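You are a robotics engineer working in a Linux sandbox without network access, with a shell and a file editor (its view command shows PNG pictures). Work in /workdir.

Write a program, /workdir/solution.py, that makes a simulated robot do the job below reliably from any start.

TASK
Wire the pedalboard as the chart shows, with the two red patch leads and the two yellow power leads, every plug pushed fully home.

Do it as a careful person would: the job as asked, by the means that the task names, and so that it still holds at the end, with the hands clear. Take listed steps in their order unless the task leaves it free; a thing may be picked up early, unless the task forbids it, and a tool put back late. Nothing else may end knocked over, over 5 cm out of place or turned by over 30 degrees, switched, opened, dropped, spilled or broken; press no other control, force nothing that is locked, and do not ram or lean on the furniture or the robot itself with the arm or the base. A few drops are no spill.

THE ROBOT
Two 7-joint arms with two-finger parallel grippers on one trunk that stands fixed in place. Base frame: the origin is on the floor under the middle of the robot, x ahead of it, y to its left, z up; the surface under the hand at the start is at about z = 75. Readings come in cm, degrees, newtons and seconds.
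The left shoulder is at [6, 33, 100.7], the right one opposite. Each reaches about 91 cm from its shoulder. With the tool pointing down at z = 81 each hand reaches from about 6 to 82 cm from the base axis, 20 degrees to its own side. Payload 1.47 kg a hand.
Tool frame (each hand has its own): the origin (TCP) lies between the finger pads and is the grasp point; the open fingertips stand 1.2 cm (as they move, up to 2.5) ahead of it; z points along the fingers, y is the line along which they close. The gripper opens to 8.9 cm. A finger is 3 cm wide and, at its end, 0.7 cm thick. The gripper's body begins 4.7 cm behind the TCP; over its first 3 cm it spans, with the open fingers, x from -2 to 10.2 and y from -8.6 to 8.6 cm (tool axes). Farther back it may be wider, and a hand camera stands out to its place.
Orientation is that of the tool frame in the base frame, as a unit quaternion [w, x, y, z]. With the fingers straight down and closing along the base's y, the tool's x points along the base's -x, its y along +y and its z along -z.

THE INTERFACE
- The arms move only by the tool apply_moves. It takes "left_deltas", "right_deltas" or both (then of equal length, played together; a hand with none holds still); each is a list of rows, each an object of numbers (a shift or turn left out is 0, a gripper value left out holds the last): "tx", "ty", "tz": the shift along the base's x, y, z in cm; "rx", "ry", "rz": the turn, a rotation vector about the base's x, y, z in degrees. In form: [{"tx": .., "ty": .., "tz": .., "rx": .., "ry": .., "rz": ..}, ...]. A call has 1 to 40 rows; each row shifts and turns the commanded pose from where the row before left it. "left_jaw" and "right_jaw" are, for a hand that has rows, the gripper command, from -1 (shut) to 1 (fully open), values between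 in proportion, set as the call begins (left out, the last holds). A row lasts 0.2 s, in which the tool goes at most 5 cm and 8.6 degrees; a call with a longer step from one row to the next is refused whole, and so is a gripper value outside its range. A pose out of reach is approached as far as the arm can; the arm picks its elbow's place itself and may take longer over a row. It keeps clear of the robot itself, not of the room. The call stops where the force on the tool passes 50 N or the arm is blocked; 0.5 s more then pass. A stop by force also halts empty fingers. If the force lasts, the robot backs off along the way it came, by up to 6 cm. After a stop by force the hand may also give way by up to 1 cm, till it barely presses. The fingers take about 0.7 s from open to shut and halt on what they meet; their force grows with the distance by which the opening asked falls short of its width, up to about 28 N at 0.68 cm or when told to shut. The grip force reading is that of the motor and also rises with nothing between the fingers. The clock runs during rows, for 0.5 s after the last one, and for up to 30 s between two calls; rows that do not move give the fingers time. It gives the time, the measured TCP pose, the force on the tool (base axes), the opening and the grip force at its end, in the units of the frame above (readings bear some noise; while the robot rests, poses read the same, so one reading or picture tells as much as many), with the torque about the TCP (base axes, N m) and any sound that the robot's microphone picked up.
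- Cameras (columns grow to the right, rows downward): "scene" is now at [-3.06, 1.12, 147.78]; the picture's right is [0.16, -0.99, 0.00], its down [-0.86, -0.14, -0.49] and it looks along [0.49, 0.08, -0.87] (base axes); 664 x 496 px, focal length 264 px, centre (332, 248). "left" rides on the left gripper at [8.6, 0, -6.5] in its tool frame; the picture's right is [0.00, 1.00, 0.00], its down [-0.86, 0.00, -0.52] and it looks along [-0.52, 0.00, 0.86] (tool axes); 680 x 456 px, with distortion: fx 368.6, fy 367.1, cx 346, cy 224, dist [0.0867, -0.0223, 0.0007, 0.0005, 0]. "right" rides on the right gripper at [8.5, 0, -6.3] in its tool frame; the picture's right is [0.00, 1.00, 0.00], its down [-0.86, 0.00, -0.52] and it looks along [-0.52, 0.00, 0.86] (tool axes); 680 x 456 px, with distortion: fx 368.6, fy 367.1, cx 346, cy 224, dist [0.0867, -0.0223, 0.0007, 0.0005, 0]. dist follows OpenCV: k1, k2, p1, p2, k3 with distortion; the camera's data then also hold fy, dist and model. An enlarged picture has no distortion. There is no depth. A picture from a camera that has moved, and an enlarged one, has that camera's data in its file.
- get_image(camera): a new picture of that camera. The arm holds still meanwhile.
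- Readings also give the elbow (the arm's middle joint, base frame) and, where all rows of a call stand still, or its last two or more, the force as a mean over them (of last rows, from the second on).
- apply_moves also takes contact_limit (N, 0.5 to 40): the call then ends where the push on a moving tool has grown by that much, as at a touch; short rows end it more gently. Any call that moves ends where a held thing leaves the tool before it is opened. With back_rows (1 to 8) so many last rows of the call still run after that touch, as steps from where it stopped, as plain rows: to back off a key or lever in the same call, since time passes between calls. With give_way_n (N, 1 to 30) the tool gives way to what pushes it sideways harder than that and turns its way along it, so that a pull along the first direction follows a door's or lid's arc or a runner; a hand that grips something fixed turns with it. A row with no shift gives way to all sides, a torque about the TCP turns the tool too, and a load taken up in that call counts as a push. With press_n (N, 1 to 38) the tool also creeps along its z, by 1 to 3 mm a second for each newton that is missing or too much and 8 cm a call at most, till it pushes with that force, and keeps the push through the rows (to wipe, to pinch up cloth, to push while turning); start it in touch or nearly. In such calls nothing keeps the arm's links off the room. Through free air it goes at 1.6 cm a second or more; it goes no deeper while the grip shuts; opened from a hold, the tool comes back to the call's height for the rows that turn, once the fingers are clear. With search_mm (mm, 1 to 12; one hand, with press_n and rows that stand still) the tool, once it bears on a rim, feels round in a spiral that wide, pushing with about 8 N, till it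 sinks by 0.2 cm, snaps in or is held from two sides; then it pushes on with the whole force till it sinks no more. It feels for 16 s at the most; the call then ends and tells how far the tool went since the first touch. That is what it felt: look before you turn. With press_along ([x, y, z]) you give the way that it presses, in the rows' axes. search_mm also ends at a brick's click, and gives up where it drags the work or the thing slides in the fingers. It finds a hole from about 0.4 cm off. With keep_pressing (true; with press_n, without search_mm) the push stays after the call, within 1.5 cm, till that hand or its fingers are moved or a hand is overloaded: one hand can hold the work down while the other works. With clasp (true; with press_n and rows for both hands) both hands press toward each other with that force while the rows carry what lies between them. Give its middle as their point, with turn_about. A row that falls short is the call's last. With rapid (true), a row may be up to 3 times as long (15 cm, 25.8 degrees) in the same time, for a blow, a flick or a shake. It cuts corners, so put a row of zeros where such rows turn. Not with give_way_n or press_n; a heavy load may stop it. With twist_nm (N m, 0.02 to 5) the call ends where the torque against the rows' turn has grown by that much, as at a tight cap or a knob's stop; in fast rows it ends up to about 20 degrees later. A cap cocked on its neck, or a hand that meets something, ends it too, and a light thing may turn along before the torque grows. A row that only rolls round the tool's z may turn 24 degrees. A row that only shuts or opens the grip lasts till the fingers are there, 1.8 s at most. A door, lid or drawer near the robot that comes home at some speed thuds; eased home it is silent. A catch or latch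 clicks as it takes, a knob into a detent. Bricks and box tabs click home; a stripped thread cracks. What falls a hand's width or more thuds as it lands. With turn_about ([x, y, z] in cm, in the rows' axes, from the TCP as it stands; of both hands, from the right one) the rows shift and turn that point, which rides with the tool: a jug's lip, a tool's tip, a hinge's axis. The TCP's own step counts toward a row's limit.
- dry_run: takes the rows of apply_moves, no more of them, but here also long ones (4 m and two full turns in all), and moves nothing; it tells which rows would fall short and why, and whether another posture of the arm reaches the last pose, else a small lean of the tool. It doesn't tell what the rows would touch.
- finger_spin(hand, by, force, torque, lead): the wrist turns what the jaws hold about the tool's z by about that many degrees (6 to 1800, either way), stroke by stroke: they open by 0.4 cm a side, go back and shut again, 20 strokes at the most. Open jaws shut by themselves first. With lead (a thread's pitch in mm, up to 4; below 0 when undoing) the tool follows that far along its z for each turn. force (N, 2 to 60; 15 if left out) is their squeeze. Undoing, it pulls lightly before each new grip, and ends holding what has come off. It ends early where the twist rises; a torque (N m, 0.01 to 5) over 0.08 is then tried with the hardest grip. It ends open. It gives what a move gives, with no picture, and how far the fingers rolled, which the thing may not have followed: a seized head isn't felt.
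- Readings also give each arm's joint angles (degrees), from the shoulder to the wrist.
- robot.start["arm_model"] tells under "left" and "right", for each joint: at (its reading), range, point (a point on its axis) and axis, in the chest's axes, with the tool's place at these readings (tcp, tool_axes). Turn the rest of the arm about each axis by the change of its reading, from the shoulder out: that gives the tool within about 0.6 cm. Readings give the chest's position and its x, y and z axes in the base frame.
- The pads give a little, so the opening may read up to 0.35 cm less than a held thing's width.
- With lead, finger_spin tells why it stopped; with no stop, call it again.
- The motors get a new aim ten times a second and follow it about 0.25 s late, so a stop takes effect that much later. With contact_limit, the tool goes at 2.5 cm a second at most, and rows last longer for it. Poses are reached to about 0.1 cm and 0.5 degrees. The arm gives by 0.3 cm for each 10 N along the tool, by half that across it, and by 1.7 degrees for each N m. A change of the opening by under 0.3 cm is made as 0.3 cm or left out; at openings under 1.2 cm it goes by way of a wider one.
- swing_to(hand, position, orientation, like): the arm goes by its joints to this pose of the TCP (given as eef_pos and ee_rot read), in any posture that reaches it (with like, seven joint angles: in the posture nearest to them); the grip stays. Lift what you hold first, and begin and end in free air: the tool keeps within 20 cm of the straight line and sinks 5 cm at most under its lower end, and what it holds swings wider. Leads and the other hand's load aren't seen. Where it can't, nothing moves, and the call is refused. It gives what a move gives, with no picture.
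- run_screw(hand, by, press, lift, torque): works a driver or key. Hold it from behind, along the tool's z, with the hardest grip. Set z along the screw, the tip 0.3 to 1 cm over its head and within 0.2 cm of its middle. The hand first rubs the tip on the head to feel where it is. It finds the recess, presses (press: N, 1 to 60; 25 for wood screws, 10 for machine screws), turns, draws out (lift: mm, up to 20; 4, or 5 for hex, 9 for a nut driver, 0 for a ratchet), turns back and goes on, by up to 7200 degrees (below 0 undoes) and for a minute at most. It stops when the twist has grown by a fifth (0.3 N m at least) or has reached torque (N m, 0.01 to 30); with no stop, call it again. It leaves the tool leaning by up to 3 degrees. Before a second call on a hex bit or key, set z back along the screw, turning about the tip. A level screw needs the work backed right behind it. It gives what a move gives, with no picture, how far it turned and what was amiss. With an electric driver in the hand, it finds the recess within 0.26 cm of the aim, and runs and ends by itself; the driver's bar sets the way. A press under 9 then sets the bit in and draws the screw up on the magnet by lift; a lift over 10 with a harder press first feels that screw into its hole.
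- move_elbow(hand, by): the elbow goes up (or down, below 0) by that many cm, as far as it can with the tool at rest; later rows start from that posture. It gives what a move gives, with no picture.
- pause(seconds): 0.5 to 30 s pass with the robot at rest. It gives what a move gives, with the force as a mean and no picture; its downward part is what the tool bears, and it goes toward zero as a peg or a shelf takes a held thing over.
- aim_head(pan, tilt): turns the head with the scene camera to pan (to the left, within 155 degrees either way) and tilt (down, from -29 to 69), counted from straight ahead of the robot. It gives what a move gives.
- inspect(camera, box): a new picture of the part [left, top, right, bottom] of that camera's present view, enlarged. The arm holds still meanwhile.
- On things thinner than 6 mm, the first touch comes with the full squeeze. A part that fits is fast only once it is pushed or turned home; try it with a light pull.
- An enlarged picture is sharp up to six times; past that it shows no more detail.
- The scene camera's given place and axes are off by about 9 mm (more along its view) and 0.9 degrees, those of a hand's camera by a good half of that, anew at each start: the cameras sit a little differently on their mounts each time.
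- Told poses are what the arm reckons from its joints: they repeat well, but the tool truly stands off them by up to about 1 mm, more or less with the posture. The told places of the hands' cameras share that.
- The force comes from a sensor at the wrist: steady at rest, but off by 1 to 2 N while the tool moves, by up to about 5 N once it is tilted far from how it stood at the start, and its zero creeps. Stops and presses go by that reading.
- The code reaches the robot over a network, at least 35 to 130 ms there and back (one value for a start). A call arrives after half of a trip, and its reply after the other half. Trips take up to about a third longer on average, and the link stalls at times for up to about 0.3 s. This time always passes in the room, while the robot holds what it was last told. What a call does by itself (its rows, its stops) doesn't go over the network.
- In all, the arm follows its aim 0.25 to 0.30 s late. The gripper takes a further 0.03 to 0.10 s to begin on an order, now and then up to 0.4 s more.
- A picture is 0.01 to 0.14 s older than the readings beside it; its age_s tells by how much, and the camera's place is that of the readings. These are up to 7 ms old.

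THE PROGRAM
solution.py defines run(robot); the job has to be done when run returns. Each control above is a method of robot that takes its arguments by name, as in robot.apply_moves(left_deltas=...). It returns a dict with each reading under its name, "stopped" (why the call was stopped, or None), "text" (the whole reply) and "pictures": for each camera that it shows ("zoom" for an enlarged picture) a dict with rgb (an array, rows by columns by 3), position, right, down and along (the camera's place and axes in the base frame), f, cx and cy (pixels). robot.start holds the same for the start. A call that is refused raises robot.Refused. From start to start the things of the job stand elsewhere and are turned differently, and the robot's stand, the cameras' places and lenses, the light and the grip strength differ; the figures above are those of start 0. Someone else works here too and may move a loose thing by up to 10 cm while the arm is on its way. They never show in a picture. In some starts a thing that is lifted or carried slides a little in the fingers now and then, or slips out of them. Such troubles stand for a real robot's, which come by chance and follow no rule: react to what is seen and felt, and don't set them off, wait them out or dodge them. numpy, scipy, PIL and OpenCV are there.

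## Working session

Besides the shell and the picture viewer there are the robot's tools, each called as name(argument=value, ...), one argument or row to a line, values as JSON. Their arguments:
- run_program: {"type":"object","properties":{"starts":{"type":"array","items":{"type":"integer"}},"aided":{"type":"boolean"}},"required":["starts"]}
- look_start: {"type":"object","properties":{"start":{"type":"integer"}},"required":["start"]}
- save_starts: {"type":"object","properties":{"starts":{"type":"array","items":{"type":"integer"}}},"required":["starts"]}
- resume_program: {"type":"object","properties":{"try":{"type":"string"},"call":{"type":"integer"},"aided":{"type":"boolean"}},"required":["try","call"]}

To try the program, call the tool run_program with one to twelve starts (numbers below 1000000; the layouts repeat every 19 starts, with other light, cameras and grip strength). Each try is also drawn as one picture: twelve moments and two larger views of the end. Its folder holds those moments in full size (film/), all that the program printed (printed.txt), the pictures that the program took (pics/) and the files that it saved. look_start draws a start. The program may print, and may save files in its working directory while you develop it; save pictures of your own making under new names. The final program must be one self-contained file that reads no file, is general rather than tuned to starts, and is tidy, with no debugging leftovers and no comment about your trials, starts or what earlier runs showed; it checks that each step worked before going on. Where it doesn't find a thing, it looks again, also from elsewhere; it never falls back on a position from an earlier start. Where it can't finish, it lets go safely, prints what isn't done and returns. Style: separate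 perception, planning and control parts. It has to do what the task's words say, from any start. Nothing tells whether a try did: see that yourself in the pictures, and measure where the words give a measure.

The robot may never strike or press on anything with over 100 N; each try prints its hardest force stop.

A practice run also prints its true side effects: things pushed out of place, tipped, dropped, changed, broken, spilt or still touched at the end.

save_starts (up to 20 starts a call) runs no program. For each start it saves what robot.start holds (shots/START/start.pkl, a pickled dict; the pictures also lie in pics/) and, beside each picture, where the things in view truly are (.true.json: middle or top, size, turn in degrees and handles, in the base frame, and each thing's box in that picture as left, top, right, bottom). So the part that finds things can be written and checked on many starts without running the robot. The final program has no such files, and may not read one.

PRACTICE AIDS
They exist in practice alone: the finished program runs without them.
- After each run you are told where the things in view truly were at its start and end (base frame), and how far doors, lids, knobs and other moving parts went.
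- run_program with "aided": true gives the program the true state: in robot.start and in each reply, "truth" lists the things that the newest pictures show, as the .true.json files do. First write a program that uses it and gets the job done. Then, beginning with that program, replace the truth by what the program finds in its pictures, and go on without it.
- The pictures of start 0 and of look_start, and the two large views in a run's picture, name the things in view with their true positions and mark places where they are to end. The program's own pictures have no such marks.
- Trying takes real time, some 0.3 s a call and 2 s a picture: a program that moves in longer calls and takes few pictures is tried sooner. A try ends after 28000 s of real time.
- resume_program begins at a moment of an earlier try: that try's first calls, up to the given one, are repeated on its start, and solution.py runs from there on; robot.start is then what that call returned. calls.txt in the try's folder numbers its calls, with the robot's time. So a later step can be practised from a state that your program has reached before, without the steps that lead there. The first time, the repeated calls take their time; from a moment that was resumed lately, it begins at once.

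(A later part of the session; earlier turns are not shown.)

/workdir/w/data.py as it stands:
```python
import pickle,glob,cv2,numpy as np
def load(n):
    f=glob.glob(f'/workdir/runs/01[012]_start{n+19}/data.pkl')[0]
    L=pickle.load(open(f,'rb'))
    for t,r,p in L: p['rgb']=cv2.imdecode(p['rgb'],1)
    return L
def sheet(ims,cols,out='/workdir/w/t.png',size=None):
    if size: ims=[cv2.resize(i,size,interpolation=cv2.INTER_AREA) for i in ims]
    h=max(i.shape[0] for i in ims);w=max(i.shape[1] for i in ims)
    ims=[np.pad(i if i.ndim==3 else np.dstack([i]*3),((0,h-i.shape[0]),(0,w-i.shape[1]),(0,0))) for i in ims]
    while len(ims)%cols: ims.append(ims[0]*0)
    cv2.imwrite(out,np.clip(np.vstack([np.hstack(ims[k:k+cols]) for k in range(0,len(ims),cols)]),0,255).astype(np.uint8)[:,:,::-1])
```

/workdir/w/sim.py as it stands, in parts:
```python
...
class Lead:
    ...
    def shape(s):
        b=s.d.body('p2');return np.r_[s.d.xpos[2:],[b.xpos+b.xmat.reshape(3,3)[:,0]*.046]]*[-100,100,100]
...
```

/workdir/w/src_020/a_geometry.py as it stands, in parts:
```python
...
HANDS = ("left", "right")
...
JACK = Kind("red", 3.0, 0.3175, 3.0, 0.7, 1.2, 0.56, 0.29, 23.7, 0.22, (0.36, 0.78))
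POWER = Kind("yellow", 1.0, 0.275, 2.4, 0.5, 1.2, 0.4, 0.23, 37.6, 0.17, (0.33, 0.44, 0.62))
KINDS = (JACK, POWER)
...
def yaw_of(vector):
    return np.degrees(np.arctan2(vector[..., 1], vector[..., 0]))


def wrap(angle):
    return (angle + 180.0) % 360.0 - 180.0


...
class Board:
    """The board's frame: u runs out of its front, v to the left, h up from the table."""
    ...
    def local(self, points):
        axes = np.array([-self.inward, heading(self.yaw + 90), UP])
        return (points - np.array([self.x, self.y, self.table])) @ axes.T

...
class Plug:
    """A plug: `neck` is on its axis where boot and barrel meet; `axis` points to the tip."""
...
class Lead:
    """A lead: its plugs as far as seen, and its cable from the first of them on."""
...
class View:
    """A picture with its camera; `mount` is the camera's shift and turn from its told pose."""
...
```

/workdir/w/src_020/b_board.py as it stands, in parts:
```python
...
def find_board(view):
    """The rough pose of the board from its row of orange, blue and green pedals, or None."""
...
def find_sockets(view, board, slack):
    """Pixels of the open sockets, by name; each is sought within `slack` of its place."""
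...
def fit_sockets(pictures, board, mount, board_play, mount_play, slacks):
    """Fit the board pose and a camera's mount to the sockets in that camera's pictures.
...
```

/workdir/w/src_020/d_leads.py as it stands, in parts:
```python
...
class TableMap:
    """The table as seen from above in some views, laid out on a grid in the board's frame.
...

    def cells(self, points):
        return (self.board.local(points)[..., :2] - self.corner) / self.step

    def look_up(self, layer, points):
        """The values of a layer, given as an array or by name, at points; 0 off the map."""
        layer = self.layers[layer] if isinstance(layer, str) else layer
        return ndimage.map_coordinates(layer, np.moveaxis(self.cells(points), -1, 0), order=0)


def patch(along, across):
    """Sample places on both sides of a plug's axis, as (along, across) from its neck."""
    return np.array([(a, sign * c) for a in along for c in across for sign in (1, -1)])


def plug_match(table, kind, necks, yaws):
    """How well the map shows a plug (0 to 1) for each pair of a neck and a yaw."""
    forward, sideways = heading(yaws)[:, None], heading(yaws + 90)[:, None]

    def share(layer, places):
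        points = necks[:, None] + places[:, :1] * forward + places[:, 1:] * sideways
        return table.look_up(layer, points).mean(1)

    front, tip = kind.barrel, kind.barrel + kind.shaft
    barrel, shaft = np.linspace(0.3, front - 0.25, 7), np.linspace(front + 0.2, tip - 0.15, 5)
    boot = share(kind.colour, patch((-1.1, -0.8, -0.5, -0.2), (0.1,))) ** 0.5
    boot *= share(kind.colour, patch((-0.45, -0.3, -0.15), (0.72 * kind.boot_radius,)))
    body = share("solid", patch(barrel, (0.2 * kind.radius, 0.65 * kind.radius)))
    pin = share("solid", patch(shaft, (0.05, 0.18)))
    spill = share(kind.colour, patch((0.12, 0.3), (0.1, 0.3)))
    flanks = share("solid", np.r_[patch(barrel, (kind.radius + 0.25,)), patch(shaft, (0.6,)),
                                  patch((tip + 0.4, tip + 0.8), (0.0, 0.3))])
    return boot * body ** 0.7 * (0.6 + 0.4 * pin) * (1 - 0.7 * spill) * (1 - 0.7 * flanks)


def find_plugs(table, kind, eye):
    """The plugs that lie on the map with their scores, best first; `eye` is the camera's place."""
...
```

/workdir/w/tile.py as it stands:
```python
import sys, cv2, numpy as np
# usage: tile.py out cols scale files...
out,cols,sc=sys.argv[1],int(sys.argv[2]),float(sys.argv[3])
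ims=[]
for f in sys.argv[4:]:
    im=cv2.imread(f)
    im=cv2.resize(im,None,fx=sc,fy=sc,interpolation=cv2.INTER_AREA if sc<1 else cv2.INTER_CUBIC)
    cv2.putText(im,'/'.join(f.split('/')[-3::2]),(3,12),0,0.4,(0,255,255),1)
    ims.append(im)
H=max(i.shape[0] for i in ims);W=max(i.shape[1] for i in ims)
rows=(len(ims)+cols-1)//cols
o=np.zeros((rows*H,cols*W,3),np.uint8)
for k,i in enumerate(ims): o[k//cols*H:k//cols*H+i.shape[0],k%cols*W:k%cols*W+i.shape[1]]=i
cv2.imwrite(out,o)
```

View /tmp/t.png

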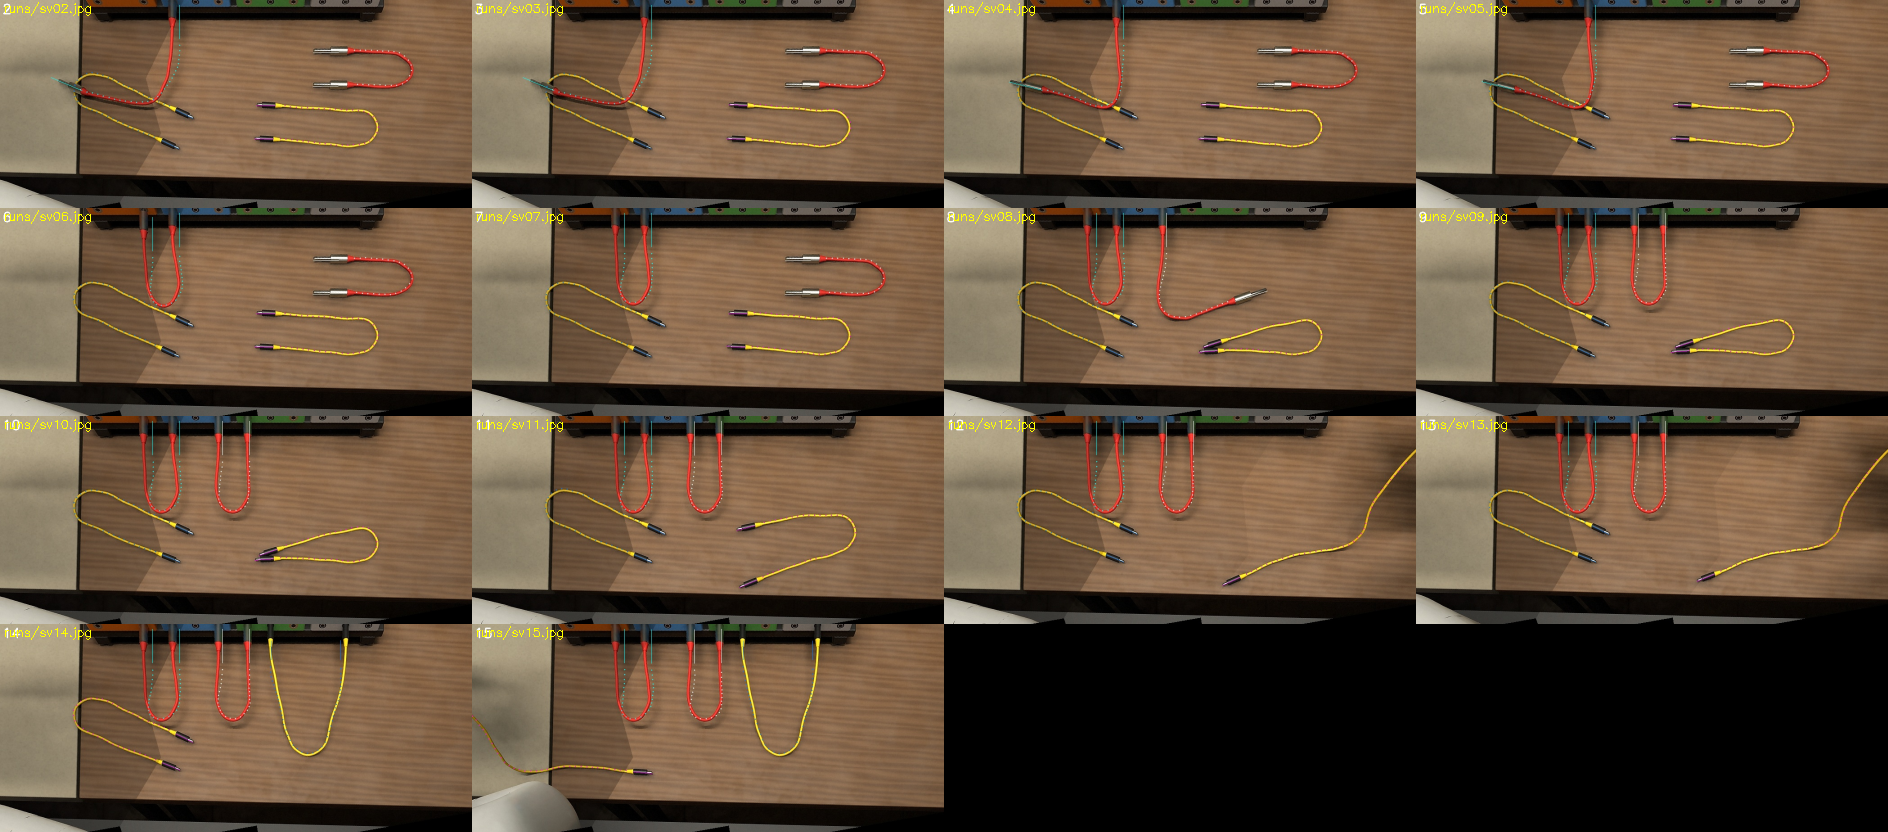

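```bash
cd /workdir && python3 - <<'EOF'
import pickle,glob
for f in sorted(glob.glob('runs/0[12][089]_start*/sv01.pkl')):
    d=pickle.load(open(f,'rb')); print(f.split('/')[1], '%.2f'%d['board'][2], end=' | ')
EOF
echo; grep -v -e 'stops so far' -e '    park' runs/020_start122/log.txt | sed -n '/SURVEY 9/,$p' | cut -c1-150 | grep -v -e push -e SURVEY; ls runs/020_start122/pics/*_{left,right}.png | xargs -n1 basename | tr '\n' ' '
```

```text
018_start100 75.10 | 018_start101 75.05 | 018_start102 75.02 | 018_start103 74.94 | 018_start104 74.97 | 018_start105 75.09 | 018_start106 74.92 | 018_start95 74.99 | 018_start96 74.85 | 018_start97 74.83 | 018_start99 75.05 | 019_start100 75.19 | 019_start102 74.97 | 020_start115 74.98 | 020_start116 74.95 | 020_start117 75.01 | 020_start118 75.03 | 020_start122 75.29 | 020_start123 75.06 | 020_start124 74.98 | 020_start125 75.07 | 020_start126 75.01 | 020_start127 75.01 | 020_start129 75.07 | 020_start130 75.09 | 
STEP y (20.9,13.2,-115) right -114/2.4 -> chorus DC+supply 9V (26.0,-20.0) @(17.0,6.5)  c10.1
  close (21.1,13.1,-111)
  TROUBLE 272 the fingers shut to 0.0 cm
STEP y cable(18.1,-11.8) left -71/1.9 ->  (14.2,-13.1)   c11.8
STEP y (15.4,-8.4,104) right 105/2.4 -> delay DC+supply 12V (10.0,-38.0) @(22.7,-13.1)  c0.4
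  close (15.5,-8.6,101)
  far (24.7,-10.7,114) spot (22.7,-13.1) hand (9.9,-37.9) trail 31.5 ['left 116/2.4 c2.1', 'left -63/2.4 c0.0']
  close (24.8,-10.8,115)
  TROUBLE 320 the fingers shut to 0.0 cm
  far (24.1,-11.1,112) spot (22.7,-13.1) hand (10.0,-37.9) trail 30.9 ['left 113/2.4 c1.9', 'left -66/2.4 c0.0']
  close (24.1,-11.2,110)
  held 5 s 0.76 dtip [-0.02 -0.1 ] pitch -0.6 off [-3.  7.] w 0.96 truth-prior [-0.1   0.08  0.25] tilt 90 yaw -0
  swing left
  held 6 s 0.59 dtip [ 0.23 -0.15] pitch -0.1 off [-3. -5.] w 0.93 truth-prior [-0.03 -0.12  0.26] tilt 90 yaw -0
STEP y (15.5,10.7,-116) left -115/1.8 -> chorus DC+supply 9V (14.0,40.0) @(20.8,12.8)  c8.5
  close (15.6,10.6,-116)
  far (22.2,13.3,-95) spot (20.8,12.8) hand (14.0,39.9) trail 28.5 ['right -94/2.4 c0.6', 'right 85/2.4 c0.0']
  close (22.3,13.3,-95)
  TROUBLE 401 the fingers shut to 0.0 cm
  far (21.7,13.3,-97) spot (20.8,12.8) hand (14.0,39.9) trail 28.3 ['right -96/2.4 c0.7', 'right 83/2.4 c0.0']
  close (21.8,13.2,-96)
  held 7 s 0.65 dtip [ 0.08 -0.08] pitch -0.2 off [1. 6.] w 0.96 truth-prior [-0.16  0.1   0.19] tilt 91 yaw 0
  held 8 s 0.63 dtip [ 0.01 -0.13] pitch -0.1 off [-2. -4.] w 0.96 truth-prior [-0.06 -0.04  0.3 ] tilt 90 yaw 2
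END real 1036 s
000_left.png 000_right.png 010_left.png 012_left.png 014_left.png 017_left.png 019_left.png 021_left.png 026_right.png 028_right.png 030_right.png 033_right.png 035_right.png 037_right.png 050_left.png 099_left.png 113_left.png 132_left.png 150_left.png 214_right.png 264_left.png 304_right.png 342_right.png 355_left.png 373_left.png 429_left.png 441_right.png 458_right.png 
```

```bash
cd /workdir && cat w/lay.py; ls w; ls runs/020_start130/pics/*.png | xargs -n1 basename | head -64 | tr '\n' ' '; cat runs/020_start130/pics/010_left.json 2>/dev/null | head -c 700
```

```text
import sys,time; sys.path.insert(0,'/workdir/w')
from data import *
for f in ('a_geometry','b_board','c_chart','d_leads'): exec(open(f'/workdir/src/{f}.py').read())
C=pickle.load(open('/workdir/w/cal19.pkl','rb'))
def layout(n):
    L=load(n);b=Board(*C[n]['board']);V=[View(p,C[n]['scene']) for t,r,p in L if t=='tile']
    return V,b
def plan_view(V,b,step=.16):
    u,v=np.arange(-3,30,step),np.arange(40,-38,-step);P=b.at(u[:,None],v[None],.45)
    im=np.zeros(P.shape,np.float32);best=np.zeros(P.shape[:2])
    for x in V:
        m=x.margin(P);c=x.sample(P);c*=105/max(np.median(c[m>0]),40);im[m>best]=c[m>best];best=np.maximum(best,m)
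    return np.clip(im,0,255).astype(np.uint8),lambda u,v:(int((40-v)/step),int((u+3)/step))
if __name__=='__main__':
  ims=[]
  for n in range(19):
    if n not in C: continue
    V,b=layout(n);im,px=plan_view(V,b)
    for v0,c in ((14.8,1),(10,1),(2.4,-1),(-2.4,-1)): cv2.line(im,px(12.2,v0+c*12.3),px(10.3,v0+c*18),(0,255,255),1)
    cv2.putText(im,str(n),(5,25),0,.9,(255,255,255),2);ims.append(im)
  sheet(ims,4)
after_reds.sh
cal19.pkl
cam.py
coarse.py
collect.py
data.py
debug.py
exp1.py
h1.py
h2.py
h3.py
kin.py
lay.png
lay.py
lg.sh
lgs.sh
lib0.py
lib1.py
m0.png
m1.png
m2.png
m3.png
m4.png
mont.py
p1.py
p2.py
p3.py
rest.py
s1.py
s2.py
s3.py
sim.py
src_018
src_020
src_old
t.png
t1.py
t2.png
t2.py
t3.py
t4.py
t5.py
t6.py
t7.py
t8.py
t9.py
t_left.png
t_right.png
tile.py
000_left.png 000_right.png 000_scene.png 004_scene.png 005_zoom.png 006_zoom.png 007_zoom.png 010_left.png 012_left.png 014_left.png 017_left.png 019_left.png 021_left.png 026_right.png 028_right.png 030_right.png 033_right.png 035_right.png 037_right.png 040_scene.png 041_zoom.png 042_zoom.png 043_zoom.png 046_left.png 048_left.png 050_left.png 053_left.png 055_left.png 057_left.png 062_right.png 064_right.png 066_right.png 069_right.png 071_right.png 073_right.png 076_scene.png 077_zoom.png 078_zoom.png 079_zoom.png 082_left.png 084_left.png 086_left.png 089_left.png 091_left.png 093_left.png 098_right.png 100_right.png 102_right.png 105_right.png 107_right.png 109_right.png 113_zoom.png 114_zoom.png 115_scene.png 116_zoom.png 117_zoom.png 118_zoom.png 123_left.png 139_zoom.png 140_zoom.png 141_zoom.png 145_left.png 159_zoom.png 190_zoom.png {"position": [30.36, 6.76, 96.95], "right": [0.0466, 0.9989, 0.0015], "down": [0.5503, -0.0269, 0.8346], "along": [0.8337, -0.0381, -0.5509], "f": 368.6, "cx": 346.0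, "cy": 224.0, "fy": 367.1, "dist": [0.0867, -0.0223, 0.0007, 0.0005, 0], "model": "radial", "age_s": 0.034}xargs: basename: terminated by signal 13
```

```bash
cd /workdir && cat > w/cal.py <<'EOF'
import sys,json,glob,cv2,numpy as np
for f in ('a_geometry','b_board','c_chart','d_leads'): exec(open(f'/workdir/src/{f}.py').read())
np.set_printoptions(precision=2,suppress=True,linewidth=200)
def pics(d):
    out=[]
    for f in sorted(glob.glob(d+'/pics/*.png')):
        n=int(f.split('/')[-1].split('_')[0]);cam=f.split('_')[-1][:-4]
        if 0<n<125:
            p=json.load(open(f[:-4]+'.json'));p['rgb']=cv2.imread(f)[:,:,::-1].copy();out.append((n,cam,p))
    return sorted(out,key=lambda x:x[0])
def bs(b): return '%.2f %.2f %.2f %.2f'%(b.x,b.y,b.table,b.yaw)
if __name__=='__main__':
  for d in sys.argv[1:]:
    P=pics(d);z=np.zeros(6);hp=(0.6,0.6,1.0,0.6,0.6,0.6)
    sc=[p for n,c,p in P if c=='scene'];zm=[p for n,c,p in P if c=='zoom']
    b=find_board(View(sc[0]));print(d,'rough',bs(b))
    f=fit_sockets(zm[1:3],b,z,(3,3,0,3),(0,0,1.5,0,0,1),(7,.6));b=f.board;print(' head',bs(b),f.support,f.mount)
    for h in HANDS:
        Q=[p for n,c,p in P if c==h][:6]
        f=fit_sockets(Q[:1],b,z,(3,3,0,3),z,(7,));b=f.board;print(' first',bs(b),f.support)
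        f=fit_sockets(Q,b,z,(3,3,.5,3),hp,(4,.5));print(' ',h,bs(f.board),f.support,f.mount,[len(find_sockets(View(p,f.mount),f.board,.5)) for p in Q])
EOF
python3 w/cal.py runs/020_start130 runs/020_start122 runs/019_start100;  python3 w/tile.py /tmp/t.png 3 0.8 runs/020_start130/pics/0{10,12,14,17,19,21}_left.png
```

```text
runs/020_start130 rough 53.89 -8.03 75.00 -2.86
 head 54.71 -8.29 75.00 -2.52 13 [ 0.    0.   -4.17  0.    0.   -0.37]
 first 54.71 -8.29 75.00 -2.52 0
  left 54.71 -8.29 75.00 -2.52 0 [0. 0. 0. 0. 0. 0.] [0, 0, 0, 0, 0, 0]
 first 57.44 -9.31 75.00 -3.41 2
  right 57.02 -9.25 75.02 -2.22 51 [-0.24 -0.01 -0.55  0.29  0.54 -0.62] [10, 8, 6, 9, 9, 9]
runs/020_start122 rough 46.53 9.38 75.00 1.77
 head 46.35 9.37 75.00 1.28 13 [0.   0.   0.76 0.   0.   0.47]
 first 46.56 9.61 75.00 2.00 4
  left 47.26 9.48 75.13 1.49 48 [-0.24  0.18  0.86 -0.64  0.22  0.25] [10, 7, 6, 8, 9, 8]
 first 47.58 9.43 75.00 1.83 9
  right 47.49 9.42 75.45 1.00 34 [ 0.02 -0.1  -0.45 -0.62 -0.03  0.36] [9, 6, 5, 7, 8, 6]
runs/019_start100 rough 48.19 -7.80 75.00 -1.23
 head 47.94 -7.94 75.00 -0.75 13 [ 0.    0.    0.65  0.    0.   -0.27]
 first 46.46 -7.76 75.00 -0.76 2
  left 46.65 -8.38 75.08 -0.79 38 [-0.64 -0.07  0.55 -0.47 -0.26  0.02] [8, 6, 4, 6, 8, 6]
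 first 46.98 -8.24 75.00 -1.31 4
  right 46.83 -8.40 75.30 -0.97 46 [-0.03 -0.15  0.27 -0.63 -0.43 -0.08] [10, 7, 5, 9, 8, 9]
```

View /tmp/t.png

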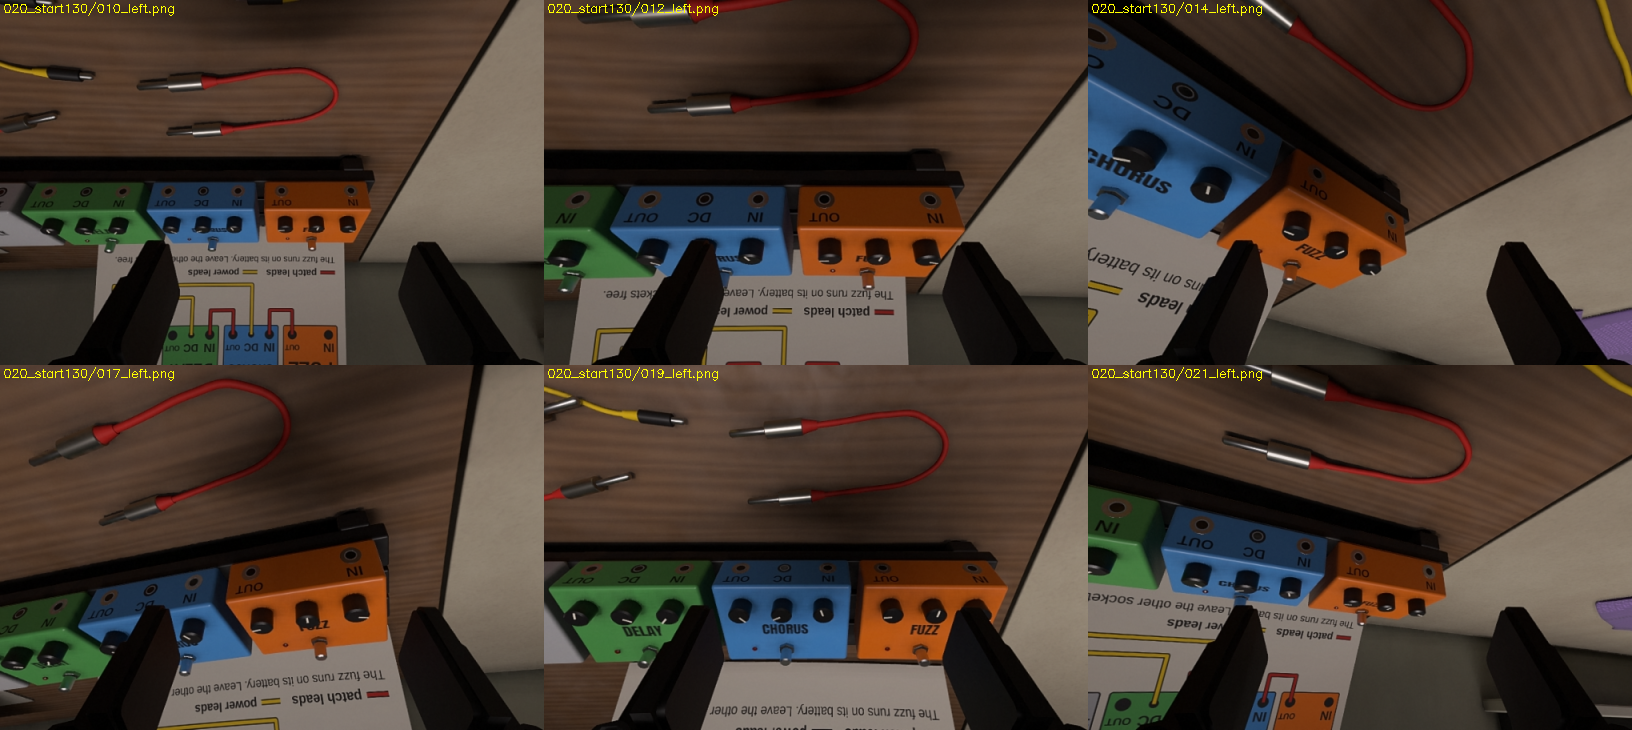

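```bash
cd /workdir && cat > w/det.py <<'EOF'
# plug detection over saved surveys: prints surveys whose count isn't 4+4
import sys,glob,pickle,cv2,numpy as np,os
from multiprocessing import Pool
src=os.environ.get('SRC','src')
for f in ('a_geometry','b_board','c_chart','d_leads'): exec(open(f'/workdir/{src}/{f}.py').read())
def loads(f):
    d=pickle.load(open(f,'rb'))
    for p in d['pics']: p['rgb']=cv2.imdecode(p['rgb'],1)
    b=Board(*d['board']);K={'red':JACK,'yellow':POWER}
    known=[Lead(K[l[0][0]],[Plug(K[c],n,a,s) for c,n,a,s in l],None) for l in d['known'] if l]
    return [View(p,d['mount']) for p in d['pics']],b,known,d
def one(f):
    cv2.setNumThreads(1)
    V,b,known,d=loads(f)
    t=TableMap(V,b,(-4.0,33.0),(-42.0,42.0),0.08)
    out=[]
    for k in KINDS:
        for s,p in find_plugs(t,k,V[0].position):
            u,v,_=b.local(p.neck)
            if s>.3: out.append((k.colour[0],round(float(s),2),round(u,1),round(v,1),int(wrap(yaw_of(p.axis)-b.yaw))))
    return f,out
if __name__=='__main__':
    fs=sorted(sum([glob.glob(f'runs/{g}_start*/sv*.pkl') for g in sys.argv[2:]],[]))
    with Pool(2) as p: R=dict(p.map(one,fs,4))
    pickle.dump(R,open(sys.argv[1],'wb'));print(len(R))
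EOF
time python3 w/det.py /tmp/det0.pkl 018 019 020
python3 - <<'EOF'
import pickle,numpy as np
R=pickle.load(open('/tmp/det0.pkl','rb'))
s=np.array([x[1] for v in R.values() for x in v]);print(np.histogram(s,np.arange(.3,1.05,.05))[0])
EOF
```

```text
322
[ 135  293  667 1039  781  455  115   48  105  104  109  128  186  324]
real	1m35.078s
user	2m47.730s
sys	0m20.121s
```

```bash
cd /workdir && cat > w/crops.py <<'EOF'
import sys,pickle,cv2,numpy as np
R=pickle.load(open(sys.argv[1],'rb'));lo,hi=float(sys.argv[2]),float(sys.argv[3])
items=[];seen=set()
for f,v in R.items():
    for c,s,u,w,y in v:
        if lo<=s<hi and u>3.2:
            key=(f.split('/')[1],c,round(u/2),round(w/2),round(y/40))
            if key not in seen: seen.add(key);items.append((s,f,c,u,w,y))
items.sort(reverse=True);print(len(items))
ims=[]
for s,f,c,u,w,y in items[:int(sys.argv[4]) if len(sys.argv)>4 else 96]:
    im=cv2.imread(f[:-4]+'.jpg');im=cv2.copyMakeBorder(im,80,80,80,80,0)
    cu,cw=u-1.2*np.cos(np.radians(y)),w+1.2*np.sin(np.radians(y))
    r,col=int((cu+4)/.08)+80,int((42-cw)/.08)+80
    k=im[r-70:r+70,col-70:col+70].copy()
    if k.shape[:2]!=(140,140): continue
    nx,ny=int(70+(cw-w)/.08),int(70+(u-cu)/.08)
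    cv2.circle(k,(nx,ny),9,(0,255,0),1)
    cv2.putText(k,'%s%.2f %s/%s'%(c,s,f.split('start')[1].split('/')[0],f[-6:-4]),(2,11),0,.4,(255,255,255),1);ims.append(k)
cols=12;o=np.zeros((140*((len(ims)+cols-1)//cols),140*cols,3),np.uint8)
for i,k in enumerate(ims): o[i//cols*140:i//cols*140+140,i%cols*140:i%cols*140+140]=k
cv2.imwrite('/tmp/t.png',o)
EOF
python3 w/crops.py /tmp/det0.pkl 0.33 0.75 84
```

```text
287
```

View /tmp/t.png

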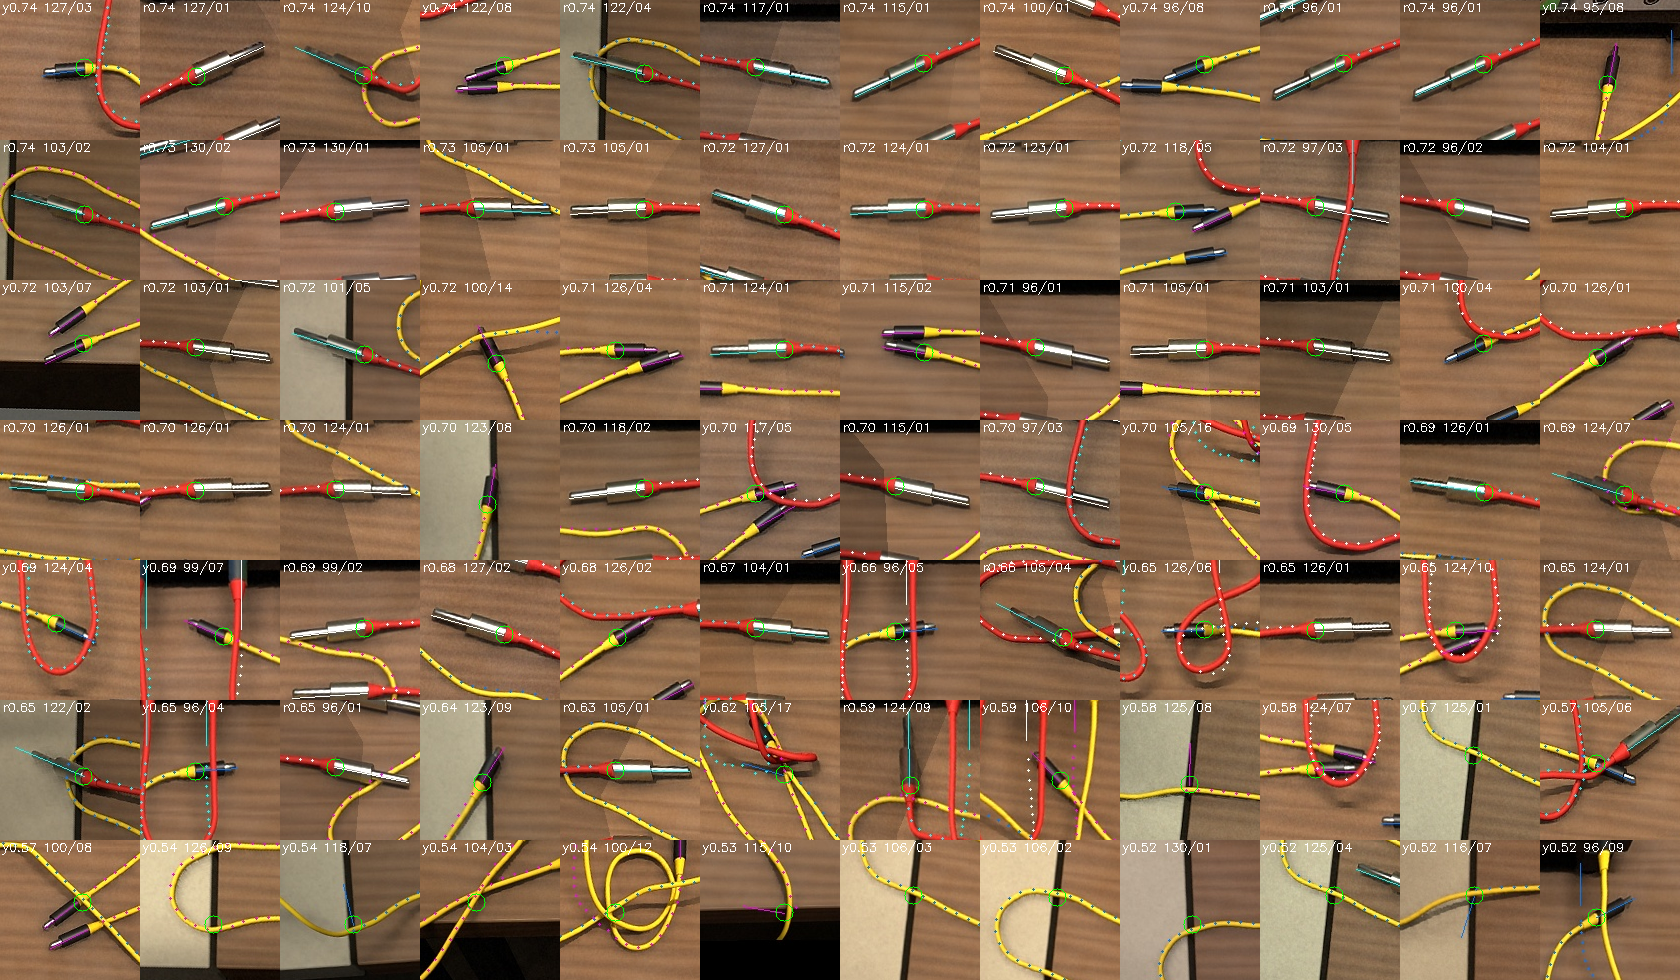

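```bash
cd /workdir && python3 - <<'EOF'
d=open('src/d_leads.py').read()
old=d[d.index('    def share(layer, places):'):d.index('    spill = share(')]
new='''    def share(layer, places, hidden=0.0):
        points = necks[:, None] + places[:, :1] * forward + places[:, 1:] * sideways
        shown = table.look_up(layer, points)
        if hidden:
            shown = np.maximum(shown, hidden * table.look_up(table.cover(kind), points))
        return shown.mean(1)

    front, tip = kind.barrel, kind.barrel + kind.shaft
    barrel, shaft = np.linspace(0.3, front - 0.25, 7), np.linspace(front + 0.2, tip - 0.15, 5)
    boot = share(kind.colour, patch((-1.3, -1.0, -0.7, -0.3), (0.08,)), 0.8)
    boot *= share(kind.colour, patch((-0.45, -0.3, -0.15), (0.72 * kind.boot_radius,)), 0.6)
    body = share("solid", patch(barrel, (0.2 * kind.radius, 0.65 * kind.radius)), 0.6)
    pin = share("solid", patch(shaft, (0.05, 0.18)), 0.6)
'''
d=d.replace(old,new)
d=d.replace('''    def cells(self, points):''','''    def cover(self, kind):
        """Where a cable of the other colour may hide a lead of this kind."""
        return self.layers["yellow" if kind is JACK else "red"]

    def cells(self, points):''')
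open('src/d_leads.py','w').write(d)
EOF
python3 w/det.py /tmp/det1.pkl 018 019 020;  python3 w/crops.py /tmp/det1.pkl 0.3 0.67 96
```

```text
322
172
```

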